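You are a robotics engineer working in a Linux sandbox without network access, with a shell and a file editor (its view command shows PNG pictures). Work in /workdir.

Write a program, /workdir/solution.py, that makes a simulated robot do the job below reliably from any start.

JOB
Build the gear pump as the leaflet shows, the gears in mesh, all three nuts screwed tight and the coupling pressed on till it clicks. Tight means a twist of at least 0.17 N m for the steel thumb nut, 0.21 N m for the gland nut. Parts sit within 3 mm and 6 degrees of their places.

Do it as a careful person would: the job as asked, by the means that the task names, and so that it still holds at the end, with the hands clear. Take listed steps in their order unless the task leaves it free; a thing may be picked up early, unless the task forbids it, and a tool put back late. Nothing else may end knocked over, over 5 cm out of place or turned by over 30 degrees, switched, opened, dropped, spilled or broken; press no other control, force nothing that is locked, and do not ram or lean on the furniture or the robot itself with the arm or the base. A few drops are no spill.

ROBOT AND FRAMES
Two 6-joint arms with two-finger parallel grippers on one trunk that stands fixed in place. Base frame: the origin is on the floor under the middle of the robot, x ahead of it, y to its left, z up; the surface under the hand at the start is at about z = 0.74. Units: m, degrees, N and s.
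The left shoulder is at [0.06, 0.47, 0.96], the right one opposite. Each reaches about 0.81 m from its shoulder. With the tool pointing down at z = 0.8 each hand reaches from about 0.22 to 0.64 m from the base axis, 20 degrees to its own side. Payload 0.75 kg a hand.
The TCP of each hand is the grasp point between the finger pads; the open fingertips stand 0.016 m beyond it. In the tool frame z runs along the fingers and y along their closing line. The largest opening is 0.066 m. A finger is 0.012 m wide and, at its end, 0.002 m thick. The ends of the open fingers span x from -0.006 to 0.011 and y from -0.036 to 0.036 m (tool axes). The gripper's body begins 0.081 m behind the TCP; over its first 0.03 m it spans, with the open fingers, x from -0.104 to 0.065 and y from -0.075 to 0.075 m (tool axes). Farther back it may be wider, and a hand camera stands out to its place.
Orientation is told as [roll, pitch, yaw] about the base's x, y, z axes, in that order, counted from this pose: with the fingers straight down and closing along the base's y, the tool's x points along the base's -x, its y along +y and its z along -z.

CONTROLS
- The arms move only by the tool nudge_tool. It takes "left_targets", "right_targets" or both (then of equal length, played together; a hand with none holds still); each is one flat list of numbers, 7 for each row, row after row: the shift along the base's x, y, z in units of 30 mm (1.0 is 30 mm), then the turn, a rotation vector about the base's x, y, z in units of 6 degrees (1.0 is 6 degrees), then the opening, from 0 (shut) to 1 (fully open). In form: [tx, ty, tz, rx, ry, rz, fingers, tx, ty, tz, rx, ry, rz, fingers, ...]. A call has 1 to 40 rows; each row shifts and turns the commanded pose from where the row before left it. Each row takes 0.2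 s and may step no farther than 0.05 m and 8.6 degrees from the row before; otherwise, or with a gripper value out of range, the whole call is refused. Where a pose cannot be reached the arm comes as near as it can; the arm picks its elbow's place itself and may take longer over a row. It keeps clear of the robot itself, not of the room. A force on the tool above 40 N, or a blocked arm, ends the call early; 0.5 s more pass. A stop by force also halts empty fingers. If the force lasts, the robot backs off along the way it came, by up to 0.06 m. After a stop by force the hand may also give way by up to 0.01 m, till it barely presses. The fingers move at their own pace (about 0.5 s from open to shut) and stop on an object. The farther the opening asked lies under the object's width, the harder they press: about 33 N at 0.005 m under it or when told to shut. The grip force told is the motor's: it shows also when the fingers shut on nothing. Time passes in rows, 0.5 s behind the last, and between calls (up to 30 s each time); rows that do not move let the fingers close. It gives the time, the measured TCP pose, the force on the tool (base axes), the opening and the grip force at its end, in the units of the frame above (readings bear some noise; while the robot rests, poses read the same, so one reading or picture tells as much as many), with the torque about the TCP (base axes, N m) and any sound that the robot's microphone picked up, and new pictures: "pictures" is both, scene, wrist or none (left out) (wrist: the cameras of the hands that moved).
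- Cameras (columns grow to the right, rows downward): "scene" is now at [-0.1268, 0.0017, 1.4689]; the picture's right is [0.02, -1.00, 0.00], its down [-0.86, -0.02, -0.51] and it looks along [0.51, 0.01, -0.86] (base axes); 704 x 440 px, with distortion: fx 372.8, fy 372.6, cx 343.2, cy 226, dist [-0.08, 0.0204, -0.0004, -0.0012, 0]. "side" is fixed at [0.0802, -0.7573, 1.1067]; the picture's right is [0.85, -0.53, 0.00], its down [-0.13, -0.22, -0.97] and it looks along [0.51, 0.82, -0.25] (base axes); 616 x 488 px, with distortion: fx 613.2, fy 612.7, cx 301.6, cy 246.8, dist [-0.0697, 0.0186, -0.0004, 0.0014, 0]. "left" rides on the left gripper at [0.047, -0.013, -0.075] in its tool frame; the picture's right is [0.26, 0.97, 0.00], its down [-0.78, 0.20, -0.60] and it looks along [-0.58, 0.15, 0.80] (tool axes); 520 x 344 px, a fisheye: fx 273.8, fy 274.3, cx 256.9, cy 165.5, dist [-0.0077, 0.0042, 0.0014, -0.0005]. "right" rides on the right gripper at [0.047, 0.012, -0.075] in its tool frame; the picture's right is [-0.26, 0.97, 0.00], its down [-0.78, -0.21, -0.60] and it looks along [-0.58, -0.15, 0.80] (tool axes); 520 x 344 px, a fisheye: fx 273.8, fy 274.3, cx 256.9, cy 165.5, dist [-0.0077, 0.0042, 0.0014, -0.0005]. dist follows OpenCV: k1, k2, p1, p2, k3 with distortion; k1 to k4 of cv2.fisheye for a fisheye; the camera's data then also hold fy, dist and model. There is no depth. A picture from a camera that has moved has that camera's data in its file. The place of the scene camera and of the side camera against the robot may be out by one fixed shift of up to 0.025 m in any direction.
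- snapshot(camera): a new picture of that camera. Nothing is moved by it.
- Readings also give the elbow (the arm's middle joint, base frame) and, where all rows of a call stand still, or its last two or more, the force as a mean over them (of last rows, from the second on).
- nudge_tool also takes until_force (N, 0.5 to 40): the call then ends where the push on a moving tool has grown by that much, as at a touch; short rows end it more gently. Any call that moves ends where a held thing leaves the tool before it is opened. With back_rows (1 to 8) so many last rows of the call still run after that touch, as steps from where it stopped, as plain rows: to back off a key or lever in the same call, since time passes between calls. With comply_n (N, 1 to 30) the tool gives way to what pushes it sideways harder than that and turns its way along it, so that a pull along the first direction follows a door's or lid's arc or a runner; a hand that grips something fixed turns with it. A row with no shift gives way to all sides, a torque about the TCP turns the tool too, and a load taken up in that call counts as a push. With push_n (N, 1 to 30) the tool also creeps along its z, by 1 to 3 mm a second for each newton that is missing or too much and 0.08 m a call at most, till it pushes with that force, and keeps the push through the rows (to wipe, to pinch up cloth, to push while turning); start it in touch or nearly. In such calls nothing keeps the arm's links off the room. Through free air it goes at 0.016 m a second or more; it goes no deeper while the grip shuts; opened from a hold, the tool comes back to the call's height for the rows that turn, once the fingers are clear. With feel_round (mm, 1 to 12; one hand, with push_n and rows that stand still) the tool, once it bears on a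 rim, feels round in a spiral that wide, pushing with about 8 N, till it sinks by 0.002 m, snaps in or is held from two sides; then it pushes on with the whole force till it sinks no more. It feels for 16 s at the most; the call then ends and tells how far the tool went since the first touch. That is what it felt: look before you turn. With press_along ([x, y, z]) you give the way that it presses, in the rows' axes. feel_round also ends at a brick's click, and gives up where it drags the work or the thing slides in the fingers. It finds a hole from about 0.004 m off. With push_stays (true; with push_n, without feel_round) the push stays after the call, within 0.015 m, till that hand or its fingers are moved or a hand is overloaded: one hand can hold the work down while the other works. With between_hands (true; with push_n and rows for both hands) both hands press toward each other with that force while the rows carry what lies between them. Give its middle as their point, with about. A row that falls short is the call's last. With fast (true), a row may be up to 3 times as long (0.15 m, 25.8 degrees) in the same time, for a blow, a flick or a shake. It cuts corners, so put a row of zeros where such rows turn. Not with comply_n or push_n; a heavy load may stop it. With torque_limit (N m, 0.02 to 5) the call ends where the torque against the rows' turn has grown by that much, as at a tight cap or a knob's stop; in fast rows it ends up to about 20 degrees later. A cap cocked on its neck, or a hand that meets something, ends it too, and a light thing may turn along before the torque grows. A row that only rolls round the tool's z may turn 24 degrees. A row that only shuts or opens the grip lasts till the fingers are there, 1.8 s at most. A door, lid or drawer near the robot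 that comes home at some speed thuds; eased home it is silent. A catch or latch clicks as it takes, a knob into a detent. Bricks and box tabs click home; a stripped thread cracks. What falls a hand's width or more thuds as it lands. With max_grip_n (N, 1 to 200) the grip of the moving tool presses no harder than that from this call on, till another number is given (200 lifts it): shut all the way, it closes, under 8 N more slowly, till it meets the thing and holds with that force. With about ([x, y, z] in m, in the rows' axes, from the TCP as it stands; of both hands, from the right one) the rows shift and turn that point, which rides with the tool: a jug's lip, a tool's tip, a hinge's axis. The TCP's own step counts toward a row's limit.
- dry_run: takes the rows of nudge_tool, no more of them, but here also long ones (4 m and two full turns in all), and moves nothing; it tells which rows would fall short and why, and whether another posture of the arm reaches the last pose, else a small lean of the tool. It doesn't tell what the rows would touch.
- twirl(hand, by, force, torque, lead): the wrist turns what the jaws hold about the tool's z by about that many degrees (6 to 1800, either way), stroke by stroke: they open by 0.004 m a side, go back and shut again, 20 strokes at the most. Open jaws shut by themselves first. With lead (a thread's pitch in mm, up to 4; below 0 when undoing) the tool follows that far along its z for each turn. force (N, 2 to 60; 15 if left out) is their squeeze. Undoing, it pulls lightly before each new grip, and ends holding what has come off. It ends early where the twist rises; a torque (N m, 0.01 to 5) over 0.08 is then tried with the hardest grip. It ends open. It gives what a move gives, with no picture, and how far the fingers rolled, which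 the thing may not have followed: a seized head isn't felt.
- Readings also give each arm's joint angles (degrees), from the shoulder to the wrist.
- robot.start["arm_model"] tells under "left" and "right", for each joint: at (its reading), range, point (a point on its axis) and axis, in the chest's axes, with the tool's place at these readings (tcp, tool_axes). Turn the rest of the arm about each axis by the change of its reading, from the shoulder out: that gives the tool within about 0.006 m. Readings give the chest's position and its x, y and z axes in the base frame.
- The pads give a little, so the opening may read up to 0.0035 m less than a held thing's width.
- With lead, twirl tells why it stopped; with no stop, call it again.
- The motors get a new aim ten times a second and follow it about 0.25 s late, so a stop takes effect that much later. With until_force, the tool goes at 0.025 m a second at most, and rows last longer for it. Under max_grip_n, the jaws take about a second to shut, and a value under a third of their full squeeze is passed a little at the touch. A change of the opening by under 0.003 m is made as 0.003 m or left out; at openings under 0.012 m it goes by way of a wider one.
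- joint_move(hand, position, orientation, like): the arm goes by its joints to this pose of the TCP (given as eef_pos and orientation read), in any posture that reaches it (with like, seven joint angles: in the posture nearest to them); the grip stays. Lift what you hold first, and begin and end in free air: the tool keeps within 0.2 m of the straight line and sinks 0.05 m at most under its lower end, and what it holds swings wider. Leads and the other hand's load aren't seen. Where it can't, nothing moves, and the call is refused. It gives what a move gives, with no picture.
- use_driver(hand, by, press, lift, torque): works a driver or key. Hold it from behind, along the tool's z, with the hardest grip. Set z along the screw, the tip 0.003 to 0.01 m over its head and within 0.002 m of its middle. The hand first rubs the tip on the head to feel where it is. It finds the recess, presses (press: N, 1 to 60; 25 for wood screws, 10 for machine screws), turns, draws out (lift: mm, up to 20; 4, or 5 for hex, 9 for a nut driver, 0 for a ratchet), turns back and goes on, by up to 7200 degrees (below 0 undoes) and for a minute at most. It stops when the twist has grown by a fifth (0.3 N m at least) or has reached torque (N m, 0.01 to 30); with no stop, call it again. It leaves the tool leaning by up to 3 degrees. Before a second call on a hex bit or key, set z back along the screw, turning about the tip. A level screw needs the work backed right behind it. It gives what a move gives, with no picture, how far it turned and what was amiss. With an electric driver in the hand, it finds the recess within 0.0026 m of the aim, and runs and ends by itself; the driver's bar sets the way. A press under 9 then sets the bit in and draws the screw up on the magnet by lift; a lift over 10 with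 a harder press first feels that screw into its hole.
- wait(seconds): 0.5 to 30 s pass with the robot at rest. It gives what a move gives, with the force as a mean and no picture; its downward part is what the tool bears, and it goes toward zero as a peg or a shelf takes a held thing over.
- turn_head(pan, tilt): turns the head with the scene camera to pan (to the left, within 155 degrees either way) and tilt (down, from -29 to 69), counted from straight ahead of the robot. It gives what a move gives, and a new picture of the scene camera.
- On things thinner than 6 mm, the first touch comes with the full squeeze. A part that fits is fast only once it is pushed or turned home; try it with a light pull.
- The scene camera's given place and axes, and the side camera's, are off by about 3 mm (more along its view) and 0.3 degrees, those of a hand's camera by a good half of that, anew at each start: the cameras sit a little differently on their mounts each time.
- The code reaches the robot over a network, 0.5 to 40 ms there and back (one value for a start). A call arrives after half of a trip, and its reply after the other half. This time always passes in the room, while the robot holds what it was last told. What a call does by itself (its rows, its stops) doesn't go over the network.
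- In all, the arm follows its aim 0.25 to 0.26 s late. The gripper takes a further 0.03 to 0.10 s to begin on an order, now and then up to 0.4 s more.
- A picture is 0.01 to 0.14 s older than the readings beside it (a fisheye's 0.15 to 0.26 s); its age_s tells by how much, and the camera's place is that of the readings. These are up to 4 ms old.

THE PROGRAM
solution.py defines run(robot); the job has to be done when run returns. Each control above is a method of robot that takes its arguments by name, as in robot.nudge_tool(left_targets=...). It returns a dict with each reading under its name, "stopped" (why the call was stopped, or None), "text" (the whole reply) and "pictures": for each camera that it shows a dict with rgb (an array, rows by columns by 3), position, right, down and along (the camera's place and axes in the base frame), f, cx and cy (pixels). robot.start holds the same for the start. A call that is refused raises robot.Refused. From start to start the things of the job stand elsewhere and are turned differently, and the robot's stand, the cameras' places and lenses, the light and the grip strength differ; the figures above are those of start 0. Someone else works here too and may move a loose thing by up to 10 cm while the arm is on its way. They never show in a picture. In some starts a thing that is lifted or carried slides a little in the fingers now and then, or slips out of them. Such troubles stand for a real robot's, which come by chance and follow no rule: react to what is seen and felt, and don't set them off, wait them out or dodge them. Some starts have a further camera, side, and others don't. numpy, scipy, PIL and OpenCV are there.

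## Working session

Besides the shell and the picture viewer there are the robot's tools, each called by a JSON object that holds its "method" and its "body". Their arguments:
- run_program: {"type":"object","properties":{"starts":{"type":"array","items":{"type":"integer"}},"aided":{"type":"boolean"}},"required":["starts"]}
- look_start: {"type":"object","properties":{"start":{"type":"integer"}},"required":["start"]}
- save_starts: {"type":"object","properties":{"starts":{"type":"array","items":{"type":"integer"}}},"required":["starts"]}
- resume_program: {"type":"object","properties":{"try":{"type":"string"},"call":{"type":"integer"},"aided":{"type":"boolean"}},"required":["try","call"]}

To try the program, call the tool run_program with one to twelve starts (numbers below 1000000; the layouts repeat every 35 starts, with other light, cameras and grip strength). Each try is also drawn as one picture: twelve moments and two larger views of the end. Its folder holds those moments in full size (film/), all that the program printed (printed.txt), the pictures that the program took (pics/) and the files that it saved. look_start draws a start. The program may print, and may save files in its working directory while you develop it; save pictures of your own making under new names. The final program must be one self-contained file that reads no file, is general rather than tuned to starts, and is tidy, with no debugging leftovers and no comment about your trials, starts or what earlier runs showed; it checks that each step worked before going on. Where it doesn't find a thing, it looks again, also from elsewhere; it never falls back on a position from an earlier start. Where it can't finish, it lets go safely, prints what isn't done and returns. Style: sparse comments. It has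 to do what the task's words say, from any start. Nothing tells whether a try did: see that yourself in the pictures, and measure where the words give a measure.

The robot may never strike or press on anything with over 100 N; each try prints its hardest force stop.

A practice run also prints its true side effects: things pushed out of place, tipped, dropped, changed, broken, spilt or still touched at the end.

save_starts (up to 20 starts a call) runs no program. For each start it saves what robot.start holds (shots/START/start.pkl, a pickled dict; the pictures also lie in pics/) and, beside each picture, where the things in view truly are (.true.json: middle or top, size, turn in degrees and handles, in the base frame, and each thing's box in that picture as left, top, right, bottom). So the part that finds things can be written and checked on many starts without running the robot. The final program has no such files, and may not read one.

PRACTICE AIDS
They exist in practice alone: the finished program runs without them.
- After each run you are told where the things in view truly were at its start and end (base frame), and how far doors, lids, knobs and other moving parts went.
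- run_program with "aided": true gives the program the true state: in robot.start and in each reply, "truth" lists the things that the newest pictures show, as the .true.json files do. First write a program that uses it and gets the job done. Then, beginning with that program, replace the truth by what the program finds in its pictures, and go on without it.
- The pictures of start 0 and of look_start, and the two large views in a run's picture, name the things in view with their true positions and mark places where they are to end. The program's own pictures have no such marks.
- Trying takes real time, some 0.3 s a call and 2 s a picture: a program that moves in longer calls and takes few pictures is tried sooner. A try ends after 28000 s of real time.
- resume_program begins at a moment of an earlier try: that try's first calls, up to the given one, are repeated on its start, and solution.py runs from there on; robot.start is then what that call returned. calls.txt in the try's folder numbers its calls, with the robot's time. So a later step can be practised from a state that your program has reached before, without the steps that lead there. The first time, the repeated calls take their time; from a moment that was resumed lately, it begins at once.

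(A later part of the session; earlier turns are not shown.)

```bash
cd /workdir && for f in exp12 exp19 exp20 exp21 exp22 exp25 exp26 exp27 exp28; do echo "#### $f"; cat $f.py; done
```

```text
#### exp12
def run(robot):
    robot=Logged(robot);B=aided_bench(robot);L,R=B.left,B.right
    B.park(R);B.calibrate(L);QUIET[0]=0
    for th,seat,h2,lean,depth,tilt,back in[(B.get('bush')[0],(0,-12.5),-20,42,4.5,8,3.5),(B.get('bush')[1],(0,12.5),-18,42,4.5,8,3.5),(B.get('pin')[0],(14,-36),None,0,11,0,.7),(B.get('pin')[1],(14,36),None,0,11,0,.7)]:
        if 'pin' in th.name:th.grip=18*MM
        for k in range(3):
            p=B.plan(L,th,B.on_jig(*seat,42-depth+1.5),*([(lean,)] if lean else []));print(th.name,np.array(p)/DEG)
            held=centred(B.take(L,th,p[1],p[0]))
            if L.width>.004:break
            L.grip(.03);t=min([t for t in robot.nudge_tool(left_targets=[0,0,0,0,0,0,.5],pictures='both')['truth'] if t['name']==th.name],key=lambda t:np.linalg.norm(np.array(t['centre'])-th.pose[:3,3]));th.pose=upright([*t['centre'][:2],.74])
        held=lift(B,L,th,held);S=B.on_jig(*seat,42,h2*DEG if h2 else p[2])
        peg(B,L,th,held,S,depth,tilt,back);release(B,L,th,S);th.pose=B.on_jig(*seat,28)
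    B.park(L);B.calibrate(R)
    save_state(B,'pins')
#### exp19
def case_on(B,A,th):
    robot=B.robot;held=take_case(B,A,th)
    S=B.on_jig(0,0,STUD_TOP);N=np.array([0,-54*MM,0]);F=-N
    def at(z,tilt=0,yaw=0,x=0,y=0):return S@frame(N+np.array([x,y,z])*MM,rot([tilt*DEG,0,yaw*DEG]))@frame(-N)@inv(held)
    def where(tag):
        T=inv(S)@A.pose@held;n,f=(apply(T,N)-N)/MM,(apply(T,F)-F)/MM
        print(f'  {tag:6s} #{robot.n}',n.round(1),f.round(1),'roll %.1f'%(rotvec(T[:3,:3])[1]/DEG),A.force.round(0));return n,f
    def see():
        nonlocal held
        th.pose=A.pose@held;v=A.look();B.see_jig(A,v);g=A.pose@held;things=[(CASE,HERE)]
        f=fit(v,g,spread(.5,.5,.5,1,1,.5),things,[],4);debug('case',v,g,f,things);held=inv(A.pose)@f.pose
    B.travel(A,at(45,4,0,-5,-5));A.line(at(28,4,0,-5,-5));see();A.line(at(16,4,0,-4,-4),.006);see();where('high')
    m=Mouth(A,at(0,4),apply(held,N))
    if not rake(B,m):raise Trouble('near hole')
    n,f=where('in');x,y=n[:2]
    A.follow([at(-6,t,0,x,y) for t in np.linspace(4,-1,7)[1:]],free=False);n,f=where('level')
    for a in(1,-1,2,-2,3,-3):
        if f[2]<-2.5:break
        y0=-(f[0]-n[0])/108/DEG;A.follow([at(-6,-1,u,x,y) for u in np.linspace(y0,a,6)[1:]],free=False);n,f=where('yaw%d'%a)
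    if f[2]>-2.5:raise Trouble('far hole')
    for z in(-12,-20,-30,-40):
        A.line(at(z,0,-(f[0]-n[0])/108/DEG,*n[:2]),.002,free=False);n,f=where('z%d'%z)
    A.grip(.052);A.carry(0);A.line(shifted(A.pose,[0,0,.02]),.005);A.line(shifted(A.pose,[0,0,.03]),.015)
    th.pose=B.on_jig(0,0,42);B.spot(A,th,spread(1,1,3,1,1,1),8);print('seat',show(unstep(inv(B.on_jig(0,0,42))@th.pose)))
    th.pose=B.on_jig(0,0,42);B.park(A)
def run(robot):
    robot=Logged(robot);B=load_state(robot,BLOB);L,R=B.left,B.right;QUIET[0]=1
    case_on(B,R,B.get('case')[0]);save_state(B,'case')
#### exp20
def gear_in(B,A,th,y,phase=None):
    robot=B.robot;S=B.on_jig(0,y,47,phase or 0);seat=B.on_jig(0,y,31,phase or 0);foot=np.array([0,0,.011]);th.width=8*MM
    c,p=plan2(B,A,th,seat,(34,38,42,45),None if phase is None else 36*DEG,slack=5*MM,puts=np.arange(-90,15,4)*DEG);print(th.name,c,np.array(p)/DEG,A.chain.posture(th.grasp(seat,p[2],p[0]))/DEG)
    held=centred(B.take(A,th,p[1],p[0]),th.grip);A.carry(.8,held[:3,3])
    A.line(shifted(A.pose,[0,0,.02]),.004);A.line(shifted(A.pose,[0,0,.03]),.015);th.pose=None
    held=inhand2(B,A,th,held,A.look(),3)
    if phase is None:
        T=leaning([0,0,0],p[2],p[0])@held;S=B.on_jig(0,y,47,yaw_of(T))
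    else:
        T=leaning([0,0,0],p[2],p[0])@held;S=B.on_jig(0,y,47,yaw_of(T)+wrap(phase-yaw_of(T),36*DEG))
    way=-10*DEG;tilt=4;S0=S
    def mouth(t=tilt):return Mouth(A,tipped(S,foot,way,t)@inv(held),apply(held,foot),way)
    B.travel(A,mouth().at(-3,0,55),B.table+.17);A.line(mouth().at(-3,0,38));B.see_jig(A)
    for k,turn in enumerate((0,0,7,-7,14,-14) if phase is not None else (0,0,0,0)):
        S=S0@upright([0,0,0],turn*DEG)
        A.line(mouth().at(-3,0,20),.006);A.line(mouth().at(-3,0,12),.004);v=A.look();B.see_jig(A,v);held=inhand2(B,A,th,held,v,2)
        m=mouth();rake(B,m,short=2,reach=2,need=1.5);w=m.miss();truth(robot,th.name)
        if w[2]<-.8:
            A.follow([mouth(t).at(w[0],w[1],w[2]-1-3*(1-t/tilt)) for t in np.linspace(tilt,0,6)[1:]],free=False);m=mouth(0);m.say('up')
            for z in(-9,-14,-19):
                w=m.miss();A.line(m.at(*w[:2],z),.0015,free=False);m.say('down')
                if m.miss()[2]>z+4.5:break
            if m.miss()[2]<-9:break
    else:raise Trouble('gear')
    T=A.pose@held;A.grip(th.width+6*MM);A.carry(0);A.line(shifted(A.pose,[0,0,.012]),.004);A.line(shifted(A.pose,np.array([0,0,.02])-A.pose[:3,2]*.02),.01)
    th.pose=B.on_jig(0,y,31,yaw_of(T));g=th.pose;B.spot(A,th,spread(.4,.4,2,.3,.3,4),0);truth(robot,th.name);th.pose=B.on_jig(0,y,31,yaw_of(th.pose))
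def run(robot):
    robot=Logged(robot);B=load_state(robot,BLOB);L,R=B.left,B.right;QUIET[0]=0
    d,i=B.get('drive')[0],B.get('idler')[0]
    gear_in(B,L,d,12.5);print('phase',yaw_of(d.pose)/DEG);save_state(B,'drive')
    # a tooth of the drive gear at -90+e needs a gap of the idler at 90-e
    gear_in(B,L,i,-12.5,18*DEG-yaw_of(d.pose));B.park(L);save_state(B,'gears')
#### exp21
def take_cover(B,A,th,rel=45,lean=45):
    th.handle=(0,.0125);th.grip=12*MM;lean*=DEG
    def G(z=0):return shifted(th.grasp(th.pose,yaw_of(th.pose)+rel*DEG,lean),[0,0,z*MM])
    A.opening=.04
    B.travel(A,G());A.line(shifted(G(70),-G()[:3,2]*[.03,.03,0]),.02);B.spot(A,th,spread(4,4,.7,.2,.2,3),20)
    A.line(G(40));A.line(G(22),.005);B.spot(A,th,spread(1,1,.7,.2,.2,1),6)
    B.descend(A,G(),pace=.004);report(A,G(),'down');B.spot(A,th,spread(1,1,.7,.2,.2,1),0)
    A.grip(0);report(A,G(),'shut');B.spot(A,th,spread(2,2,.7,.2,.2,2),8);return inv(A.pose)@th.pose
def run(robot):
    robot=Logged(robot);B=load_state(robot,BLOB);L,R=B.left,B.right;QUIET[0]=0
    th=B.get('cover')[0];A=R
    held=take_cover(B,R,th);save_state(B,'grip');print('held',held.tolist())
    z0=A.pose[2,3]
    def st(tag):print(tag,robot.n,'z',((A.pose[2,3]-z0)/MM).round(1),'r',np.linalg.norm((A.pose@held)[:2,3]-A.chain.shoulder[:2]).round(3),(A.q/DEG).round(1),((A.aim-A.q)/DEG).round(2),A.force)
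    A.carry(3.5,apply(held,[0,0,.008]))
    for k in range(4):
        A.line(shifted(A.pose,[0,0,.008]),.004,free=False);st('lift')
    th.pose=A.pose@held;B.spot(A,th,spread(1,1,1,2,2,1),8);truth(robot,'cover')
    inward=unit((A.chain.shoulder-A.pose[:3,3])*[1,1,0])
    for k in range(4):
        A.line(shifted(A.pose,inward*.02),.005,free=False);st('in')
    for k in range(3):
        A.line(shifted(A.pose,[0,0,.02]),.005,free=False);st('lift')
    th.pose=A.pose@held;B.spot(A,th,spread(1,1,1,2,2,1),8);truth(robot,'cover')
#### exp22
def cover_on(B,A,th,held):
    robot=B.robot;N=np.array([0,12.5*MM,0]);F=np.array([0,-54*MM,0]);S=B.on_jig(0,0,0)
    def at(z,yaw=0,x=0,y=0):return S@frame(N+np.array([x,y,z])*MM,rot([0,0,yaw*DEG]))@frame(-N)@inv(held)
    def where(tag):
        T=inv(S)@A.pose@held;n=(apply(T,N)-N)/MM
        print(f'  {tag:6s} #{robot.n}',n.round(1),(rotvec(T[:3,:3])/DEG).round(1),A.force.round(0),(A.q[1:3]/DEG).round(1),((A.aim-A.q)/DEG).round(1));return n,rotvec(T[:3,:3])/DEG
    def see():
        nonlocal held
        v=A.look();g=A.pose@held;things=[(COVER,HERE)]
        f=fit(v,g,spread(.5,.5,.5,2,2,.5),things,[],4);debug('cover',v,g,f,things);held=inv(A.pose)@f.pose;th.pose=f.pose
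        doubt=A.chain.doubt(A.q,B.jig.pose)[1];things=[(JIG,HERE),(CASE,upright([0,0,.042])),(DRIVE,upright([0,.0125,.030],yaw_of(B.get('drive')[0].pose)))]
        f=fit(v,B.jig.pose,spread(3,3,3,1,1,1),things,[(COVER,th.pose)],6);debug('jig',v,B.jig.pose,f,things,[(COVER,th.pose)])
    th.pose=None
    B.travel(A,at(145,0,-4,-4),B.table+.19);where('over');A.line(at(132,0,-3,-3),.006);see();where('high');A.line(at(121,0,-2,-2),.004);see();where('high')
    m=Mouth(A,at(112),apply(held,N))
    save_state(B,'hover');print(held.tolist());ok=pecks(B,m);truth(robot,'cover');truth(robot,'drive');see()
    if not ok:raise Trouble('shaft')
    for z in(103,96,89,83,78,73,68,62,56):
        n,r=where('z');A.line(at(z,0,*(n[:2]*.7)),.002,free=False)
        if z in(89,78,56):see();truth(robot,'cover')
    where('end')
    A.grip(.03);A.carry(0);A.line(shifted(A.pose,[0,0,.004]),.004);A.line(shifted(A.pose,-A.pose[:3,2]*.04),.01);A.line(shifted(A.pose,[0,0,.04]))
    th.pose=B.on_jig(0,0,58);B.spot(A,th,spread(1,1,3,1,1,1),8);print('seat',show(unstep(inv(B.on_jig(0,0,58))@th.pose)));truth(robot,'cover')
    th.pose=B.on_jig(0,0,58);B.park(A)
def run(robot):
    robot=Logged(robot);B=load_state(robot,BLOB);L,R=B.left,B.right;QUIET[0]=0
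    th=B.get('cover')[0];A=R;held=inv(A.pose)@th.pose
    z0=A.pose[2,3]
    def st(tag):print(tag,robot.n,'z',((A.pose[2,3]-z0)/MM).round(1),'r',np.linalg.norm((A.pose@held)[:2,3]-A.chain.shoulder[:2]).round(3),(A.q/DEG).round(1),((A.aim-A.q)/DEG).round(2),A.force)
    A.carry(5.5,apply(held,[0,0,.006]))
    inward=unit((A.chain.shoulder-A.pose[:3,3])*[1,1,0]);P=A.pose
    for k in range(5):
        A.line(shifted(P,inward*.02*(k+1)+UP*.004),.005,free=False);st('in')
    A.line(shifted(A.pose,[0,0,.03]),.006);st('lift')
    A.line(shifted(A.pose,[0,0,.03]),.01);st('lift')
    th.pose=A.pose@held;B.spot(A,th,spread(1,1,1,2,2,1),8);held=inv(A.pose)@th.pose
    cover_on(B,A,th,held);save_state(B,'cover')
#### exp25
def run(robot):
    robot=Logged(robot);B=load_state(robot,BLOB);L,R=B.left,B.right;QUIET[0]=0
    th=B.get('thumb')[0];A=L;lean=38*DEG;h1,h2=-10*DEG,-85*DEG;S=B.on_jig(0,54,80);z=68
    def about(h,z):return th.grasp(B.on_jig(0,54,z),h,lean)
    def say(tag):
        print(f'  {tag:6s} #{robot.n} t{A.reply["time"]:.0f}',((A.pose[:3,3]-about(heading_of(A.pose),z)[:3,3])/MM).round(1),'h',round(heading_of(A.pose)/DEG,1),'F',A.force.round(0),'M',A.reply[A.side+'_moment'],round(A.width/MM,1),nut_truth(robot,'thumb',S[:3,3]))
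    def turn(limit,pace=8,far=None):
        h=heading_of(A.pose);e=h2 if far is None else max(h2,h-far*DEG)
        return A.follow([about(a,z) for a in np.linspace(h,e,int((h-e)/DEG/pace)+2)[1:]],free=False,**(dict(torque_limit=limit) if limit else {}))
    def back():
        A.grip(.03)
        h=heading_of(A.pose);A.follow([about(a,z) for a in [*np.linspace(h,h1+8*DEG,int(abs(h1-h)/DEG/7.5)+3)[1:],h1+4*DEG,h1]]);A.grip(0)
    for limit in(.2,.25,.3,.35,.4,.5):
        back();say('back');turn(limit,1.5,24);say('lim %s'%limit)
    A.grip(.03);A.line(shifted(A.pose,[0,0,.03]),.006);A.carry(0);th.pose=B.on_jig(0,54,68);dump(A.look(),[]);say('done')
    th=B.get('seal')[0];lean=38*DEG;h=-40*DEG;held=fetch(B,A,th,lean,.05)
    S=B.on_jig(0,12.5,112,yaw_of(leaning([0,0,0],h,lean)@held))
    mouth=lambda:Mouth(A,S@inv(held),held[:3,3])
    B.travel(A,mouth().at(-3,0,35),B.table+.18);A.line(mouth().at(-3,0,20),.008);A.line(mouth().at(-3,0,10),.004);v=A.look();held=inhand2(B,A,th,held,v)
    m=mouth();ok=rake(B,m,short=2.5,reach=2.5,need=1.5);dump(A.look(),[]);m.say('in');print(nut_truth(robot,'seal',S[:3,3]))
    if not ok:return
    for d in(-10,-18,-26,-32,-37):
        w=m.miss();A.line(m.at(*w[:2],d),.002,free=False);dump(A.look(),[]);m.say('down%d'%d);print(nut_truth(robot,'seal',S[:3,3]))
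    A.grip(.024);A.line(shifted(A.pose,[0,0,.004]),.004);A.line(shifted(A.pose,-A.pose[:3,2]*.03),.01);dump(A.look(),[]);print(nut_truth(robot,'seal',S[:3,3]))
    save_state(B,'seal')
#### exp26
def run(robot):
    robot=Logged(robot);B=load_state(robot,BLOB);L,R=B.left,B.right;QUIET[0]=0
    B.get('seal')[0].pose=B.on_jig(0,12.5,77);B.get('drive')[0].pose=B.on_jig(0,12.5,30)
    B.park(L)
    A=R;th=B.get('thumb')[1];th.grip=7*MM;lean=42*DEG
    h1,h2=sweep(B,A,th,[B.on_jig(0,-54,z) for z in(68,75)],lean);print('range',h1/DEG,h2/DEG)
    held=fetch(B,A,th,lean,.5)
    S=B.on_jig(0,-54,80,yaw_of(leaning([0,0,0],(h1+h2)/2,lean)@held))
    mouth=lambda:Mouth(A,S@inv(held),held[:3,3])
    B.travel(A,mouth().at(-3,0,45),B.table+.16);A.line(mouth().at(-3,0,22),.008);A.line(mouth().at(-3,0,10),.004);v=A.look();held=inhand2(B,A,th,held,v)
    m=mouth();ok=rake(B,m,short=2.5,reach=2.5,need=1.5);dump(A.look(),[]);m.say('in');print(nut_truth(robot,'thumb',S[:3,3]))
    if not ok:return
    screw(B,A,th,-54,74,lean,h1,h2,floor=68);A.carry(0);save_state(B,'nuts')
    th=B.get('gland')[0];th.grip=10*MM;relay(B,R,th);save_state(B,'relayed')
    A=L;lean=40*DEG;held=fetch(B,A,th,lean,.8)
    S=B.on_jig(0,12.5,95,yaw_of(leaning([0,0,0],-40*DEG,lean)@held))
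    mouth=lambda:Mouth(A,S@inv(held),held[:3,3])
    B.travel(A,mouth().at(-3,0,45),B.table+.18);A.line(mouth().at(-2.5,0,28),.008);v=A.look();held=inhand2(B,A,th,held,v);m=mouth()
    for d in(18,10,5,0,-4):
        A.line(m.at(-2.5,0,d),.003,free=d>6);m.say('down%d'%d)
    dump(A.look(),[]);print(nut_truth(robot,'gland',S[:3,3]))
    for k in range(4):
        if m.miss()[2]<-4:break
        A.slide(np.array([1.5,-.5*m.miss()[1],-.4])@m.axes,.0004);m.say('rake')
    for d in(-10,-16,-22):
        w=m.miss();A.line(m.at(*w[:2]*.5,d),.002,free=False);dump(A.look(),[]);m.say('down%d'%d);print(nut_truth(robot,'gland',S[:3,3]))
        if m.miss()[2]>d+4:break
    save_state(B,'gland_on')
#### exp27
def run(robot):
    robot=Logged(robot);B=aided_bench(robot);L=B.left
    B.park(B.right)
    G=leaning([.5,.1,.95],-40*DEG,30*DEG);L.jump(L.chain.posture(G))
    def rows(R,**k):
        L.note(robot.nudge_tool(left_targets=[float(v) for r in R for v in(*r,1)],**k))
    def say(t):print(t,((L.aim-L.q)/DEG).round(2),((L.chain.read(L.q)[:3,3]-L.chain.read(L.aim)[:3,3])/MM).round(1))
    e=np.eye(6)
    def test(name,R,n,**k):
        L.jump(L.chain.posture(shifted(G,[0,.01,0])));L.jump(L.chain.posture(G));say('sync')
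        for _ in range(n):rows(R,**k);say(name)
    test('2dec',[e[1]*.104]*30+[e[1]*-.52]*6,3)
    test('3dec',[e[1]*.1004]*30+[e[1]*-.502]*6,5)
    test('rot2dec',[e[5]*.104]*30+[e[5]*-.52]*6,3)
    test('big',[e[2]*1.2]*2+[e[1]*1.2]*2+[e[2]*-1.2]*2+[e[1]*-1.2]*2,5)
    test('tiny',[e[1]*.004]*35+[e[1]*-.14],3)
    test('mixed',[e[1]*.004+e[5]*.5]*15+[e[5]*-.5]*15+[e[1]*-.06],5)
    test('torque',[e[1]*.2-e[5]*1.2]*6+[e[5]*1.2-e[1]*.2]*6,5,torque_limit=1.)
#### exp28
def grab(B,A,th,heading,lean,weight):
    for k in range(3):
        held=centred(B.take(A,th,heading,lean),th.grip);A.carry(weight,held[:3,3])
        A.line(shifted(A.pose,[0,0,.02]),.004);A.line(shifted(A.pose,[0,0,.03]),.015)
        if A.width>th.width-.003:th.pose=None;return inhand2(B,A,th,held,A.look())
        print('lost');A.carry(0)
    raise Trouble('no grip')
def run(robot):
    robot=Logged(robot);B=load_state(robot,BLOB);L,R=B.left,B.right;QUIET[0]=0
    L.carry(0);L.jump(L.q);R.jump(R.q)
    th=B.get('gland')[0];th.grip=9*MM;S=free_spot(B,th);c,(lean,h1,h2)=plan2(B,R,th,S,(30,35,40))
    held=grab(B,R,th,h1,lean,.8);S=upright(S[:3,3],yaw_of(leaning([0,0,0],h2,lean)@held));put_down(B,R,th,held,S,th.width+.012);B.park(R);save_state(B,'relayed')
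    A=L;lean=40*DEG
    h1,h2=sweep(B,A,th,[B.on_jig(0,12.5,z) for z in(74,82)],lean);print('range',h1/DEG,h2/DEG)
    c,h=best_heading(A,lambda h,a:th.grasp(th.pose,h,a),lean,Hand(th.width+.016),B.cloud(th),B.table);held=grab(B,A,th,h,lean,.8)
    S=B.on_jig(0,12.5,97,yaw_of(leaning([0,0,0],-40*DEG,lean)@held))
    mouth=lambda:Mouth(A,S@inv(held),held[:3,3])
    B.travel(A,mouth().at(-3,0,45),B.table+.18);A.jump(A.q);A.line(mouth().at(-2.5,0,28),.008);v=A.look();held=inhand2(B,A,th,held,v);m=mouth()
    for d in(18,10,5,0,-4):
        A.line(m.at(-1,0,d),.003,free=d>6);m.say('down%d'%d)
    dump(A.look(),[]);print(nut_truth(robot,'gland',S[:3,3]))
    for k in range(4):
        if m.miss()[2]<-3:break
        A.slide(np.array([1.5,-.5*m.miss()[1],-.4])@m.axes,.0004);m.say('rake')
    for d in(-10,-16,-21):
        w=m.miss();A.line(m.at(*w[:2]*.5,d),.002,free=False);dump(A.look(),[]);m.say('down%d'%d);print(nut_truth(robot,'gland',S[:3,3]))
        if m.miss()[2]>d+4:break
    save_state(B,'gland_on')
    z=97+m.miss()[2]
    if z>86:return
    screw(B,A,th,12.5,z,lean,h1,h2,most=44,slips=6,floor=70);A.carry(0);save_state(B,'gland')
    th=B.get('coupling')[0];th.grip=9*MM
    c,h=best_heading(A,lambda h,a:th.grasp(th.pose,h,a),lean,Hand(th.width+.016),B.cloud(th),B.table);held=grab(B,A,th,h,lean,.2)
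    S=B.on_jig(0,12.5,112,yaw_of(leaning([0,0,0],-40*DEG,lean)@held))
    B.travel(A,mouth().at(-3,0,45),B.table+.18);A.jump(A.q);A.line(mouth().at(-3,0,22),.008);A.line(mouth().at(-3,0,10),.004);held=inhand2(B,A,th,held,A.look())
    save_state(B,'coupling_over')
    m=mouth();ok=rake(B,m,short=2.5,reach=2.5,need=1.5);dump(A.look(),[]);m.say('in');print(nut_truth(robot,'coupling',S[:3,3]))
    if not ok:return
    for F in(0,3,6,9,12,16,20,24):
        A.weight=-F;w=m.miss();r=A.follow([m.at(0,0,w[2]-k) for k in(1,2,3)],free=False,pictures='wrist');m.say('F%d'%F);print(A.force,A.width,nut_truth(robot,'coupling',S[:3,3]))
        if r or 'click' in A.reply['text']:break
    A.weight=0;A.follow([m.at(0,0,m.miss()[2])],free=False);A.grip(th.width+.012);A.line(shifted(A.pose,UP*.03),.008);dump(A.look(),[]);print(nut_truth(robot,'coupling',S[:3,3]));B.park(A)
```

```bash
cd /workdir && cat tools/devhead.py tools/dev.py tools/mock.py tools/dl.py; cat /tmp/sv.py
```

```text
# ======== dev hooks
import pickle, os, sys
np.set_printoptions(precision=2, suppress=True, linewidth=200)
def show(v6): return np.asarray(v6) / np.repeat([MM, DEG], 3)
LOG = []
class Logged:
    def __init__(s, robot):
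        s.r = robot; s.start = robot.start; s.Refused = robot.Refused; s.n = 0; s.last = robot.start; s.truth = {}
    def __getattr__(s, name):
        f = getattr(s.r, name)
        def call(**k):
            r = f(**k); s.n += 1; s.last = r
            LOG.append((name, k, {a: b for a, b in r.items() if a != 'pictures'}))
            extra = [l for l in r['text'].split('\n') if not l.startswith(('left_', 'right_', 'chest', 'head pan', 'time:', 'left joints', 'right joints', 'truth', 'stops so far'))]
            if r.get('stopped') or (extra and name not in ('snapshot', 'turn_head')): print('   #', s.n, name, r.get('stopped'), '|', ' / '.join(extra)[:400])
            return r
        return call
def bright(v): return (255*(v.rgb/max(120,np.percentile(v.rgb,98))).clip(0,1)**.7).astype(np.uint8)
def draw(v,items,scale=2,crop=None,mask=True,text=''):
    im=bright(v)
    if mask: im[v.free==0]=(im[v.free==0]*[.8,.8,1]).astype(np.uint8)
    x0,y0,x1,y1=crop or (0,0,im.shape[1],im.shape[0])
    im=cv2.resize(im[y0:y1,x0:x1],None,fx=scale,fy=scale,interpolation=cv2.INTER_CUBIC)
    for it in items:
        pose,things=it[:2];screens=it[2] if len(it)>2 else ()
        T=inv(v.pose)@pose;o=Outline(v,T,things,[(s,inv(pose)@p) for s,p in screens])
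        if not len(o):continue
        off,q=o.match(v,1.5)
        for u,a,b in zip(o.uv,off,q):
            c=(0,255,0) if abs(a)<.8 and b>.4 else (255,0,0)
            p=((u-[x0,y0])+.5)*scale-.5
            cv2.circle(im,(int(p[0]*16),int(p[1]*16)),int(8*max(1,scale*.5)),c,-1,cv2.LINE_AA,4)
    cv2.putText(im,text,(3,14),0,.5,(255,255,0),1,cv2.LINE_AA)
    return im
NPIC=[0];QUIET=[0]
def dump(v,items,text='',scale=2):
    NPIC[0]+=1;os.makedirs('dbg',exist_ok=True)
    cv2.imwrite('dbg/%03d.jpg'%NPIC[0],draw(v,items,scale,text='%d %s'%(NPIC[0],text))[...,::-1],[1,88]);return NPIC[0]
def debug(name,view,guess,found,things,screens=()):
    A=getattr(view,'arm',None)
    pickle.dump(dict(n=NPIC[0]+1,name=name,sum=int(view.rgb.sum(dtype=float)),pose=view.pose,guess=guess,found=found.pose,support=found.support,
       **(dict(lens=A.lens,width=A.width,tool=A.pose,q=A.q,side=A.side,call=A.robot.n,truth=A.reply.get('truth')) if A else {})),open('views.pkl','ab'))
    if QUIET[0]:return
    print('   fit',name,show(unstep(inv(guess)@found.pose)),round(found.support,2),int(found.count),'pic',dump(view,[(found.pose,things,screens)],name))
def report(A,G,tag,pt=np.zeros(3)):
    e=(apply(A.pose,pt)-apply(G,pt))/MM;print(f'  {tag:8s} #{A.robot.n} t{A.reply["time"]:.0f}',e,rotvec(A.pose[:3,:3]@G[:3,:3].T)/DEG,'F',A.force.round(0),'w',round(A.width/MM,1),A.squeeze);return e
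def tru(robot,name,near):
    T=[t for t in robot.last.get('truth',[]) if name in t['name']]
    if not T:return 'unseen'
    t=min(T,key=lambda t:np.linalg.norm(np.array(t['centre'])-near))
    return 'TRUE %s tilt %s foot %.0f'%(((np.array(t['centre'])-near)/MM)[:2].round(0),t['tilt'],(t['foot_top_z'][0]-near[2])/MM)
def truth(robot,name,near=None):
    T=[t for t in robot.last.get('truth',[]) if name in t['name']]
    if near is not None and T:T=[min(T,key=lambda t:np.linalg.norm(np.array(t['centre'])-near))]
    for t in T:print('   TRUE',t['name'],((np.array(t['centre'])-[.575,.03,.74])/MM).round(0),'yaw',t['yaw'],'tilt',t['tilt'],'z',((np.array(t['foot_top_z'])-.74)/MM).round(0))
KINDS={'carbon bush':(BUSH,15.3,6),'dowel pin':(PIN,7.8,25),'gear case':(CASE,26,5),'drive gear':(DRIVE,8,32),'idler gear':(IDLER,8,31),'pump cover':(COVER,22,12),
 'shaft seal':(SEAL,14.5,5.5),'steel thumb nut':(NUT,22,9),'gland nut':(GLAND,29.8,9),'shaft coupling':(COUPLING,24.4,10)}
def aided_bench(robot):
    B=Bench(robot);B.jig=Thing('jig',JIG,JP);B.things=[B.jig,Thing('rack',RACK,upright([.585,.2845,.74]))]
    for t in robot.start['truth']:
        if t['name'] in KINDS:
            s,w,g=KINDS[t['name']];B.things.append(Thing(t['name'],s,upright([*t['centre'][:2],t['foot_top_z'][0]],(t['yaw']+90-(18 if t['name'] in('drive gear','idler gear') else 0))*DEG),w,g))
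    B.get=lambda n:[t for t in B.things if n in t.name]
    return B
def save_state(B,name):
    r=B.robot;get=B.__dict__.pop('get',None);B.robot=B.left.robot=B.right.robot=None
    st=dict(n=r.n,bench={k:v for k,v in B.__dict__.items() if k not in('left','right','jig','things')},
      arms={a.side:({k:v for k,v in a.__dict__.items() if k not in('chain','reply')},a.chain.__dict__) for a in(B.left,B.right)},
      things=[{k:v for k,v in t.__dict__.items() if k!='shape'} for t in B.things])
    pickle.dump(st,open('state_%s.pkl'%name,'wb'));print('STATE',name,'call',r.n)
    B.robot=B.left.robot=B.right.robot=r;B.get=get
def load_state(robot,blob):
    import base64,zlib
    st=min((pickle.loads(zlib.decompress(base64.b64decode(b))) for b in blob),key=lambda s:sum(np.abs(d['q']/DEG-np.delete(robot.start[h+'_joint angles'],2)).sum() for h,(d,c) in s['arms'].items()))
    B=Bench.__new__(Bench);B.__dict__.update(st['bench']);B.robot=robot;robot.n=st['n']
    for side,(d,c) in st['arms'].items():
        a=Arm.__new__(Arm);a.__dict__.update(d);a.chain=Chain.__new__(Chain);a.chain.__dict__.update(c);a.robot=robot;a.note(robot.start);setattr(B,side,a)
    B.things=[]
    for d in st['things']:
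        t=Thing.__new__(Thing);t.__dict__.update(d);t.shape={'jig':JIG,'rack':RACK,**{k:v[0] for k,v in KINDS.items()}}[t.name];B.things.append(t)
    B.jig=B.things[0];B.get=lambda n:[t for t in B.things if n in t.name]
    return B
_look=Arm.look
def look(s):
    v=_look(s);v.arm=s;return v
Arm.look=look
JP=upright([.575,.03,.74])
def inhand(B,arm,th,held,v,cov=spread(.5,.3,.5,.7,5,.01)):
    P=frame([0,0,th.grip+4*MM]);g=arm.pose@held@P;things=[(th.shape,inv(P))];sc=B.screens(v,th);f=fit(v,g,cov,things,sc,search=4);debug('held '+th.name,v,g,f,things,sc);return inv(arm.pose)@f.pose@inv(P)
def centred(held):
    z=unit(held[:3,2]*[1,0,1]);y=np.array([0,1.,0])
    return frame(held[:3,3]*[1,0,1],np.c_[np.cross(y,z),y,z])
_drive=Arm.drive
def drive(s,aims,still=0,**o):
    r=_drive(s,aims,still,**o);m,h=s.band(s.q)
    pickle.dump(dict(n=s.robot.n,side=s.side,t=s.reply['time'],aim=s.aim,q=s.q,m=m,h=h,F=s.force,M=s.reply[s.side+'_moment'],pose=s.pose,rows=len(aims),w=s.width,stop=r,by=sys._getframe(1).f_code.co_name),open('drive.pkl','ab'))
    return r
Arm.drive=drive
import builtins
def print(*a,**k):
    with open('log.txt','a') as f:builtins.print(*a,file=f,**k)
import sys,pickle,glob,json,os
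sys.path.insert(0,'/workdir/tools')
def load_src(pattern='[a-y]_*.py'):
    g={}
    code=''.join(open(f).read() for f in sorted(glob.glob('/workdir/src/'+pattern)))
    open('/tmp/_src.py','w').write(code)
    exec(compile(code,'/tmp/_src.py','exec'),g);return g
globals().update({k:v for k,v in load_src().items() if not k.startswith('__')})
from PIL import Image
np.set_printoptions(precision=2,suppress=True,linewidth=200)
def bright(v): return (255*(v.rgb/max(120,np.percentile(v.rgb,98))).clip(0,1)**.7).astype(np.uint8)
def draw(v,items,scale=2,crop=None,mask=True,text=''):
    im=bright(v)
    if mask: im[v.free==0]=(im[v.free==0]*[.8,.8,1]).astype(np.uint8)
    x0,y0,x1,y1=crop or (0,0,im.shape[1],im.shape[0])
    im=cv2.resize(im[y0:y1,x0:x1],None,fx=scale,fy=scale,interpolation=cv2.INTER_CUBIC)
    for it in items:
        pose,things=it[:2];screens=it[2] if len(it)>2 else ()
        T=inv(v.pose)@pose;o=Outline(v,T,things,[(s,inv(pose)@p) for s,p in screens])
        if not len(o):continue
        off,q=o.match(v,1.5)
        for u,a,b in zip(o.uv,off,q):
            c=(0,255,0) if abs(a)<.8 and b>.4 else (255,0,0)
            p=((u-[x0,y0])+.5)*scale-.5
            cv2.circle(im,(int(p[0]*16),int(p[1]*16)),int(8*max(1,scale*.5)),c,-1,cv2.LINE_AA,4)
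    cv2.putText(im,text,(3,14),0,.5,(255,255,0),1,cv2.LINE_AA)
    return im
def sheet(ims,cols,out='/workdir/pics/m.png'):
    h=max(i.shape[0] for i in ims);w=max(i.shape[1] for i in ims);rows=(len(ims)+cols-1)//cols
    M=np.zeros((rows*h,cols*w,3),np.uint8)
    for k,i in enumerate(ims):M[k//cols*h:k//cols*h+i.shape[0],k%cols*w:k%cols*w+i.shape[1]]=i
    Image.fromarray(M).save(out)
def show(v6): return np.asarray(v6)/np.repeat([MM,DEG],3)
def views(run):
    ims={}
    for f in glob.glob(f'/workdir/runs/{run}/pics/*.png'):
        rgb=np.array(Image.open(f).convert('RGB'));ims[int(rgb.sum(dtype=float))]=f
    out=[];fh=open(f'/workdir/runs/{run}/views.pkl','rb')
    while True:
        try:m=pickle.load(fh)
        except EOFError:break
        f=ims.get(m['sum'])
        if f is None:continue
        def make(f=f,m=m):
            p=json.load(open(f[:-4]+'.json'));p['rgb']=np.array(Image.open(f).convert('RGB'));v=View(p);v.pose=m['pose']
            if 'lens' in m:
                for hull in finger_hulls(m['width']):v.cover(apply(inv(m['lens']),hull))
            return v
        m['view']=make;m['file']=f;out.append(m)
    return out
def stream(f):
    out=[];fh=open(f,'rb')
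    while True:
        try:out.append(pickle.load(fh))
        except EOFError:return out
"""kinematic stand-in, only to catch crashes"""
import sys,os,pickle,json,runpy,numpy as np
os.makedirs('/tmp/mock',exist_ok=True);os.chdir('/tmp/mock')
g=runpy.run_path('/workdir/solution.py');n=sys.argv[1] if len(sys.argv)>1 else '0'
st=pickle.load(open(f'/workdir/shots/{n}/start.pkl','rb'));st['truth']=json.load(open(f'/workdir/shots/{n}/pics/000_scene.true.json'))['things']
from scipy.spatial.transform import Rotation as Ro
class Refused(Exception):pass
class Mock:
    start=st;Refused=Refused
    def __init__(s):
        s.c={h:g['Chain'](st,h) for h in('left','right')};s.q={h:s.c[h].angles(st,h) for h in s.c};s.w={h:.066 for h in s.c};s.t=0;s.a={h:s.q[h]+s.band(h)[0] for h in s.c}
    def band(s,h):
        A=g['Arm'];l=s.c[h].load(s.q[h]);return A.DROOP*l,A.PLAY+A.PLAY_BY_LOAD*np.abs(l)
    def go(s,h,a):
        s.a[h]=a
        for _ in range(2):m,w=s.band(h);s.q[h]=np.clip(s.q[h],a-m-w,a-m+w)
    def reply(s):
        r={k:v for k,v in st.items()};r.update(stopped=None,text='time: 0',time=s.t,truth=[])
        for h in s.c:
            T=s.c[h].read(s.q[h]);r[h+'_eef_pos']=T[:3,3].tolist();r[h+'_orientation']=Ro.from_matrix(T[:3,:3]@g['DOWN']).as_euler('xyz',degrees=True).tolist()
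            r[h+'_joint angles']=np.insert(np.degrees(s.q[h]),2,0).tolist();r[h+'_grip_width']=s.w[h]
        return r
    def nudge_tool(s,**k):
        for h in s.c:
            rows=np.reshape(k.get(h+'_targets',[]),(-1,7));assert len(rows)<=40
            for r in rows:
                assert np.linalg.norm(r[:3])*.03<=.05 and np.linalg.norm(r[3:6])*6<=8.6 and 0<=r[6]<=1
                T=s.c[h].read(s.a[h]);q=s.c[h].solve(g['frame'](T[:3,3]+r[:3]*.03,g['rot'](r[3:6]*np.radians(6))@T[:3,:3]),s.a[h])
                if q is None:print('MOCK unreachable')
                else:s.go(h,q)
                s.w[h]=max(r[6]*.066,float(os.environ.get("W",.007)));s.t+=.2
        s.t+=.5;return s.reply()
    def joint_move(s,hand,like,**k):s.go(hand,np.radians(np.delete(like,2)));s.t+=1;return s.reply()
    def __getattr__(s,n):return lambda **k:s.reply()
m=Mock()
if 'BLOB' in g:
    import zlib,base64
    b=pickle.loads(zlib.decompress(base64.b64decode(g['BLOB'][0])))
    for h,(d,c) in b['arms'].items():m.q[h]=d['q'].copy();m.a[h]=d['aim'].copy();m.c[h].__dict__.update(c)
    m.start=m.reply()
if os.path.exists('log.txt'):os.remove('log.txt')
g['run'](m)
from dev import *
run=sys.argv[1];a=int(sys.argv[2]) if len(sys.argv)>2 else 0;b=int(sys.argv[3]) if len(sys.argv)>3 else 10**9
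for d in stream(f'/workdir/runs/{run}/drive.pkl'):
    if a<=d['n']<=b:print(d['n'],d['side'][0],d['by'][:5],d['rows'],'p',((d['pose'][:3,3]-[.575,.03,.74])/MM).round(0),'q',(d['q'][:3]/DEG).round(1),'lead',((d['aim']-d['q'])/DEG).round(2),'band',(d['m'][1]/DEG).round(2),(d['h'][1]/DEG).round(2),'F',d['F'].round(0),d['stop'] or '')
import sys;sys.path.insert(0,'/workdir/tools')
from dev import *
import time
from collections import defaultdict
R=defaultdict(list);ims=[]
turns=lambda step,span=180:[upright([0,0,0],a*DEG) for a in np.arange(-span/2,span/2,step)]
PLATE=Shape().block(rectangle(-51.64, 51.64, -91.59, 91.59), 1.2, 10.9)
for n in range(35):
    st=pickle.load(open(f'/workdir/shots/{n}/start.pkl','rb'));v=View(st['pictures']['scene'])
    T=json.load(open(f'/workdir/shots/{n}/pics/000_scene.true.json'))['things']
    g=v.rgb.mean(-1);dark=ndimage.binary_opening(g<.42*np.percentile(g,70),np.ones((3,3)))&(v.rgb[...,2]<1.5*v.rgb[...,0]);lab,k=ndimage.label(dark);big=np.bincount(lab.ravel())>300;big[0]=0
    v.free[ndimage.binary_dilation(big[lab],iterations=3)]=0
    t0=time.time();s=Survey(v,.74);t1=time.time()
    sc,jig=s.search(JIG,['blue'],turns(6))[0];t2=time.time()
    f=fit(v,jig,spread(5,5,15,.3,.3,4),[(JIG,HERE)],search=4,reach=3);jig=f.pose
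    v.pose=shifted(v.pose,[0,0,.74-jig[2,3]]);dz=.74-jig[2,3];jig=shifted(jig,[0,0,dz]);s=Survey(v,.74);off=jig[:2,3]-[.575,.03]
    known=[(JIG,jig)];line=f'{n} jig {sc:.2f} {f.support:.2f} dz {dz/MM:.0f} off {(off/MM).round(0)} yaw {yaw_of(jig)/DEG:.1f}'
    c=s.search(RACK,['grey','brass'],turns(4),known);rack=fit(v,c[0][1],spread(4,4,.5,.2,.2,3),[(RACK,HERE)],search=3,reach=2).pose;known+=[(RACK,rack),(DRIVE,rack@frame([0,.0795,.004])),(IDLER,rack@frame([0,.0195,.004]))]
    R['rack'].append([c[0][0],c[1][0],*((rack[:2,3]-off-[.585,.2845])/MM)])
    c=s.search(CASE,['grey'],turns(6),known);sup=[]
    for sc,p in c[:2]:
        fs=[fit(v,p@upright([0,0,0],a),spread(3,3,.5,.2,.2,4),[(sh,HERE)],search=2,reach=2) for sh in(CASE,COVER) for a in(0,np.pi)]
        t=min(T,key=lambda t:np.linalg.norm(t['centre'][:2]-p[:2,3]+off));d=np.linalg.norm(t['centre'][:2]-p[:2,3]+off)/MM
        hole=s.outline(Shape().block(circle(0,0,8),7,9),p,s.grid[0,0],s.seen.shape)
        line+=f' | {t["name"][:6]} {sc:.2f} d{d:.0f} {np.array([f.support for f in fs])} {s.share["grey"][hole].mean():.2f}'
        if sc>.3:known.append((CASE,p))
    for name,sh,tint,k in(('bush',BUSH,'black',2),('seal',SEAL,'green',1),('coupling',COUPLING,'orange',1),('gland',GLAND,'brass',1),('thumb',NUT,'grey',2)):
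        c=s.search(sh,[tint],[HERE],known)
        for sc,p in c[:k]:
            t=min([t for t in T if name in t['name']],key=lambda t:np.linalg.norm(t['centre'][:2]-p[:2,3]+off));e=(p[:2,3]-off-t['centre'][:2])/MM;R[name].append([sc,c[k][0],*e]);known.append((sh,p))
            if np.linalg.norm(e)>10:line+=f' BAD {name} {sc:.2f} {e.round(0)}'
    print(line,flush=True)
    if n in(1,3,8,17):ims.append((255*np.dstack([s.share['grey']+s.share['orange']+s.share['brass']*.6,s.share['table']*.4+s.share['green']+s.share['brass']*.6,s.share['blue']+s.share['black']*.5]).clip(0,1)).astype(np.uint8)[::-1,::-1])
print(t1-t0,t2-t1)
for k,a in R.items():
    a=np.array(a);print(k,'score',np.percentile(a[:,0],[0,5,50]),'next',np.percentile(a[:,1],[50,95,100]),'err med',np.median(a[:,2:],0),'abs90',np.percentile(np.abs(a[:,2:]),90,axis=0))
sheet(ims,2,'/tmp/m.png')
```

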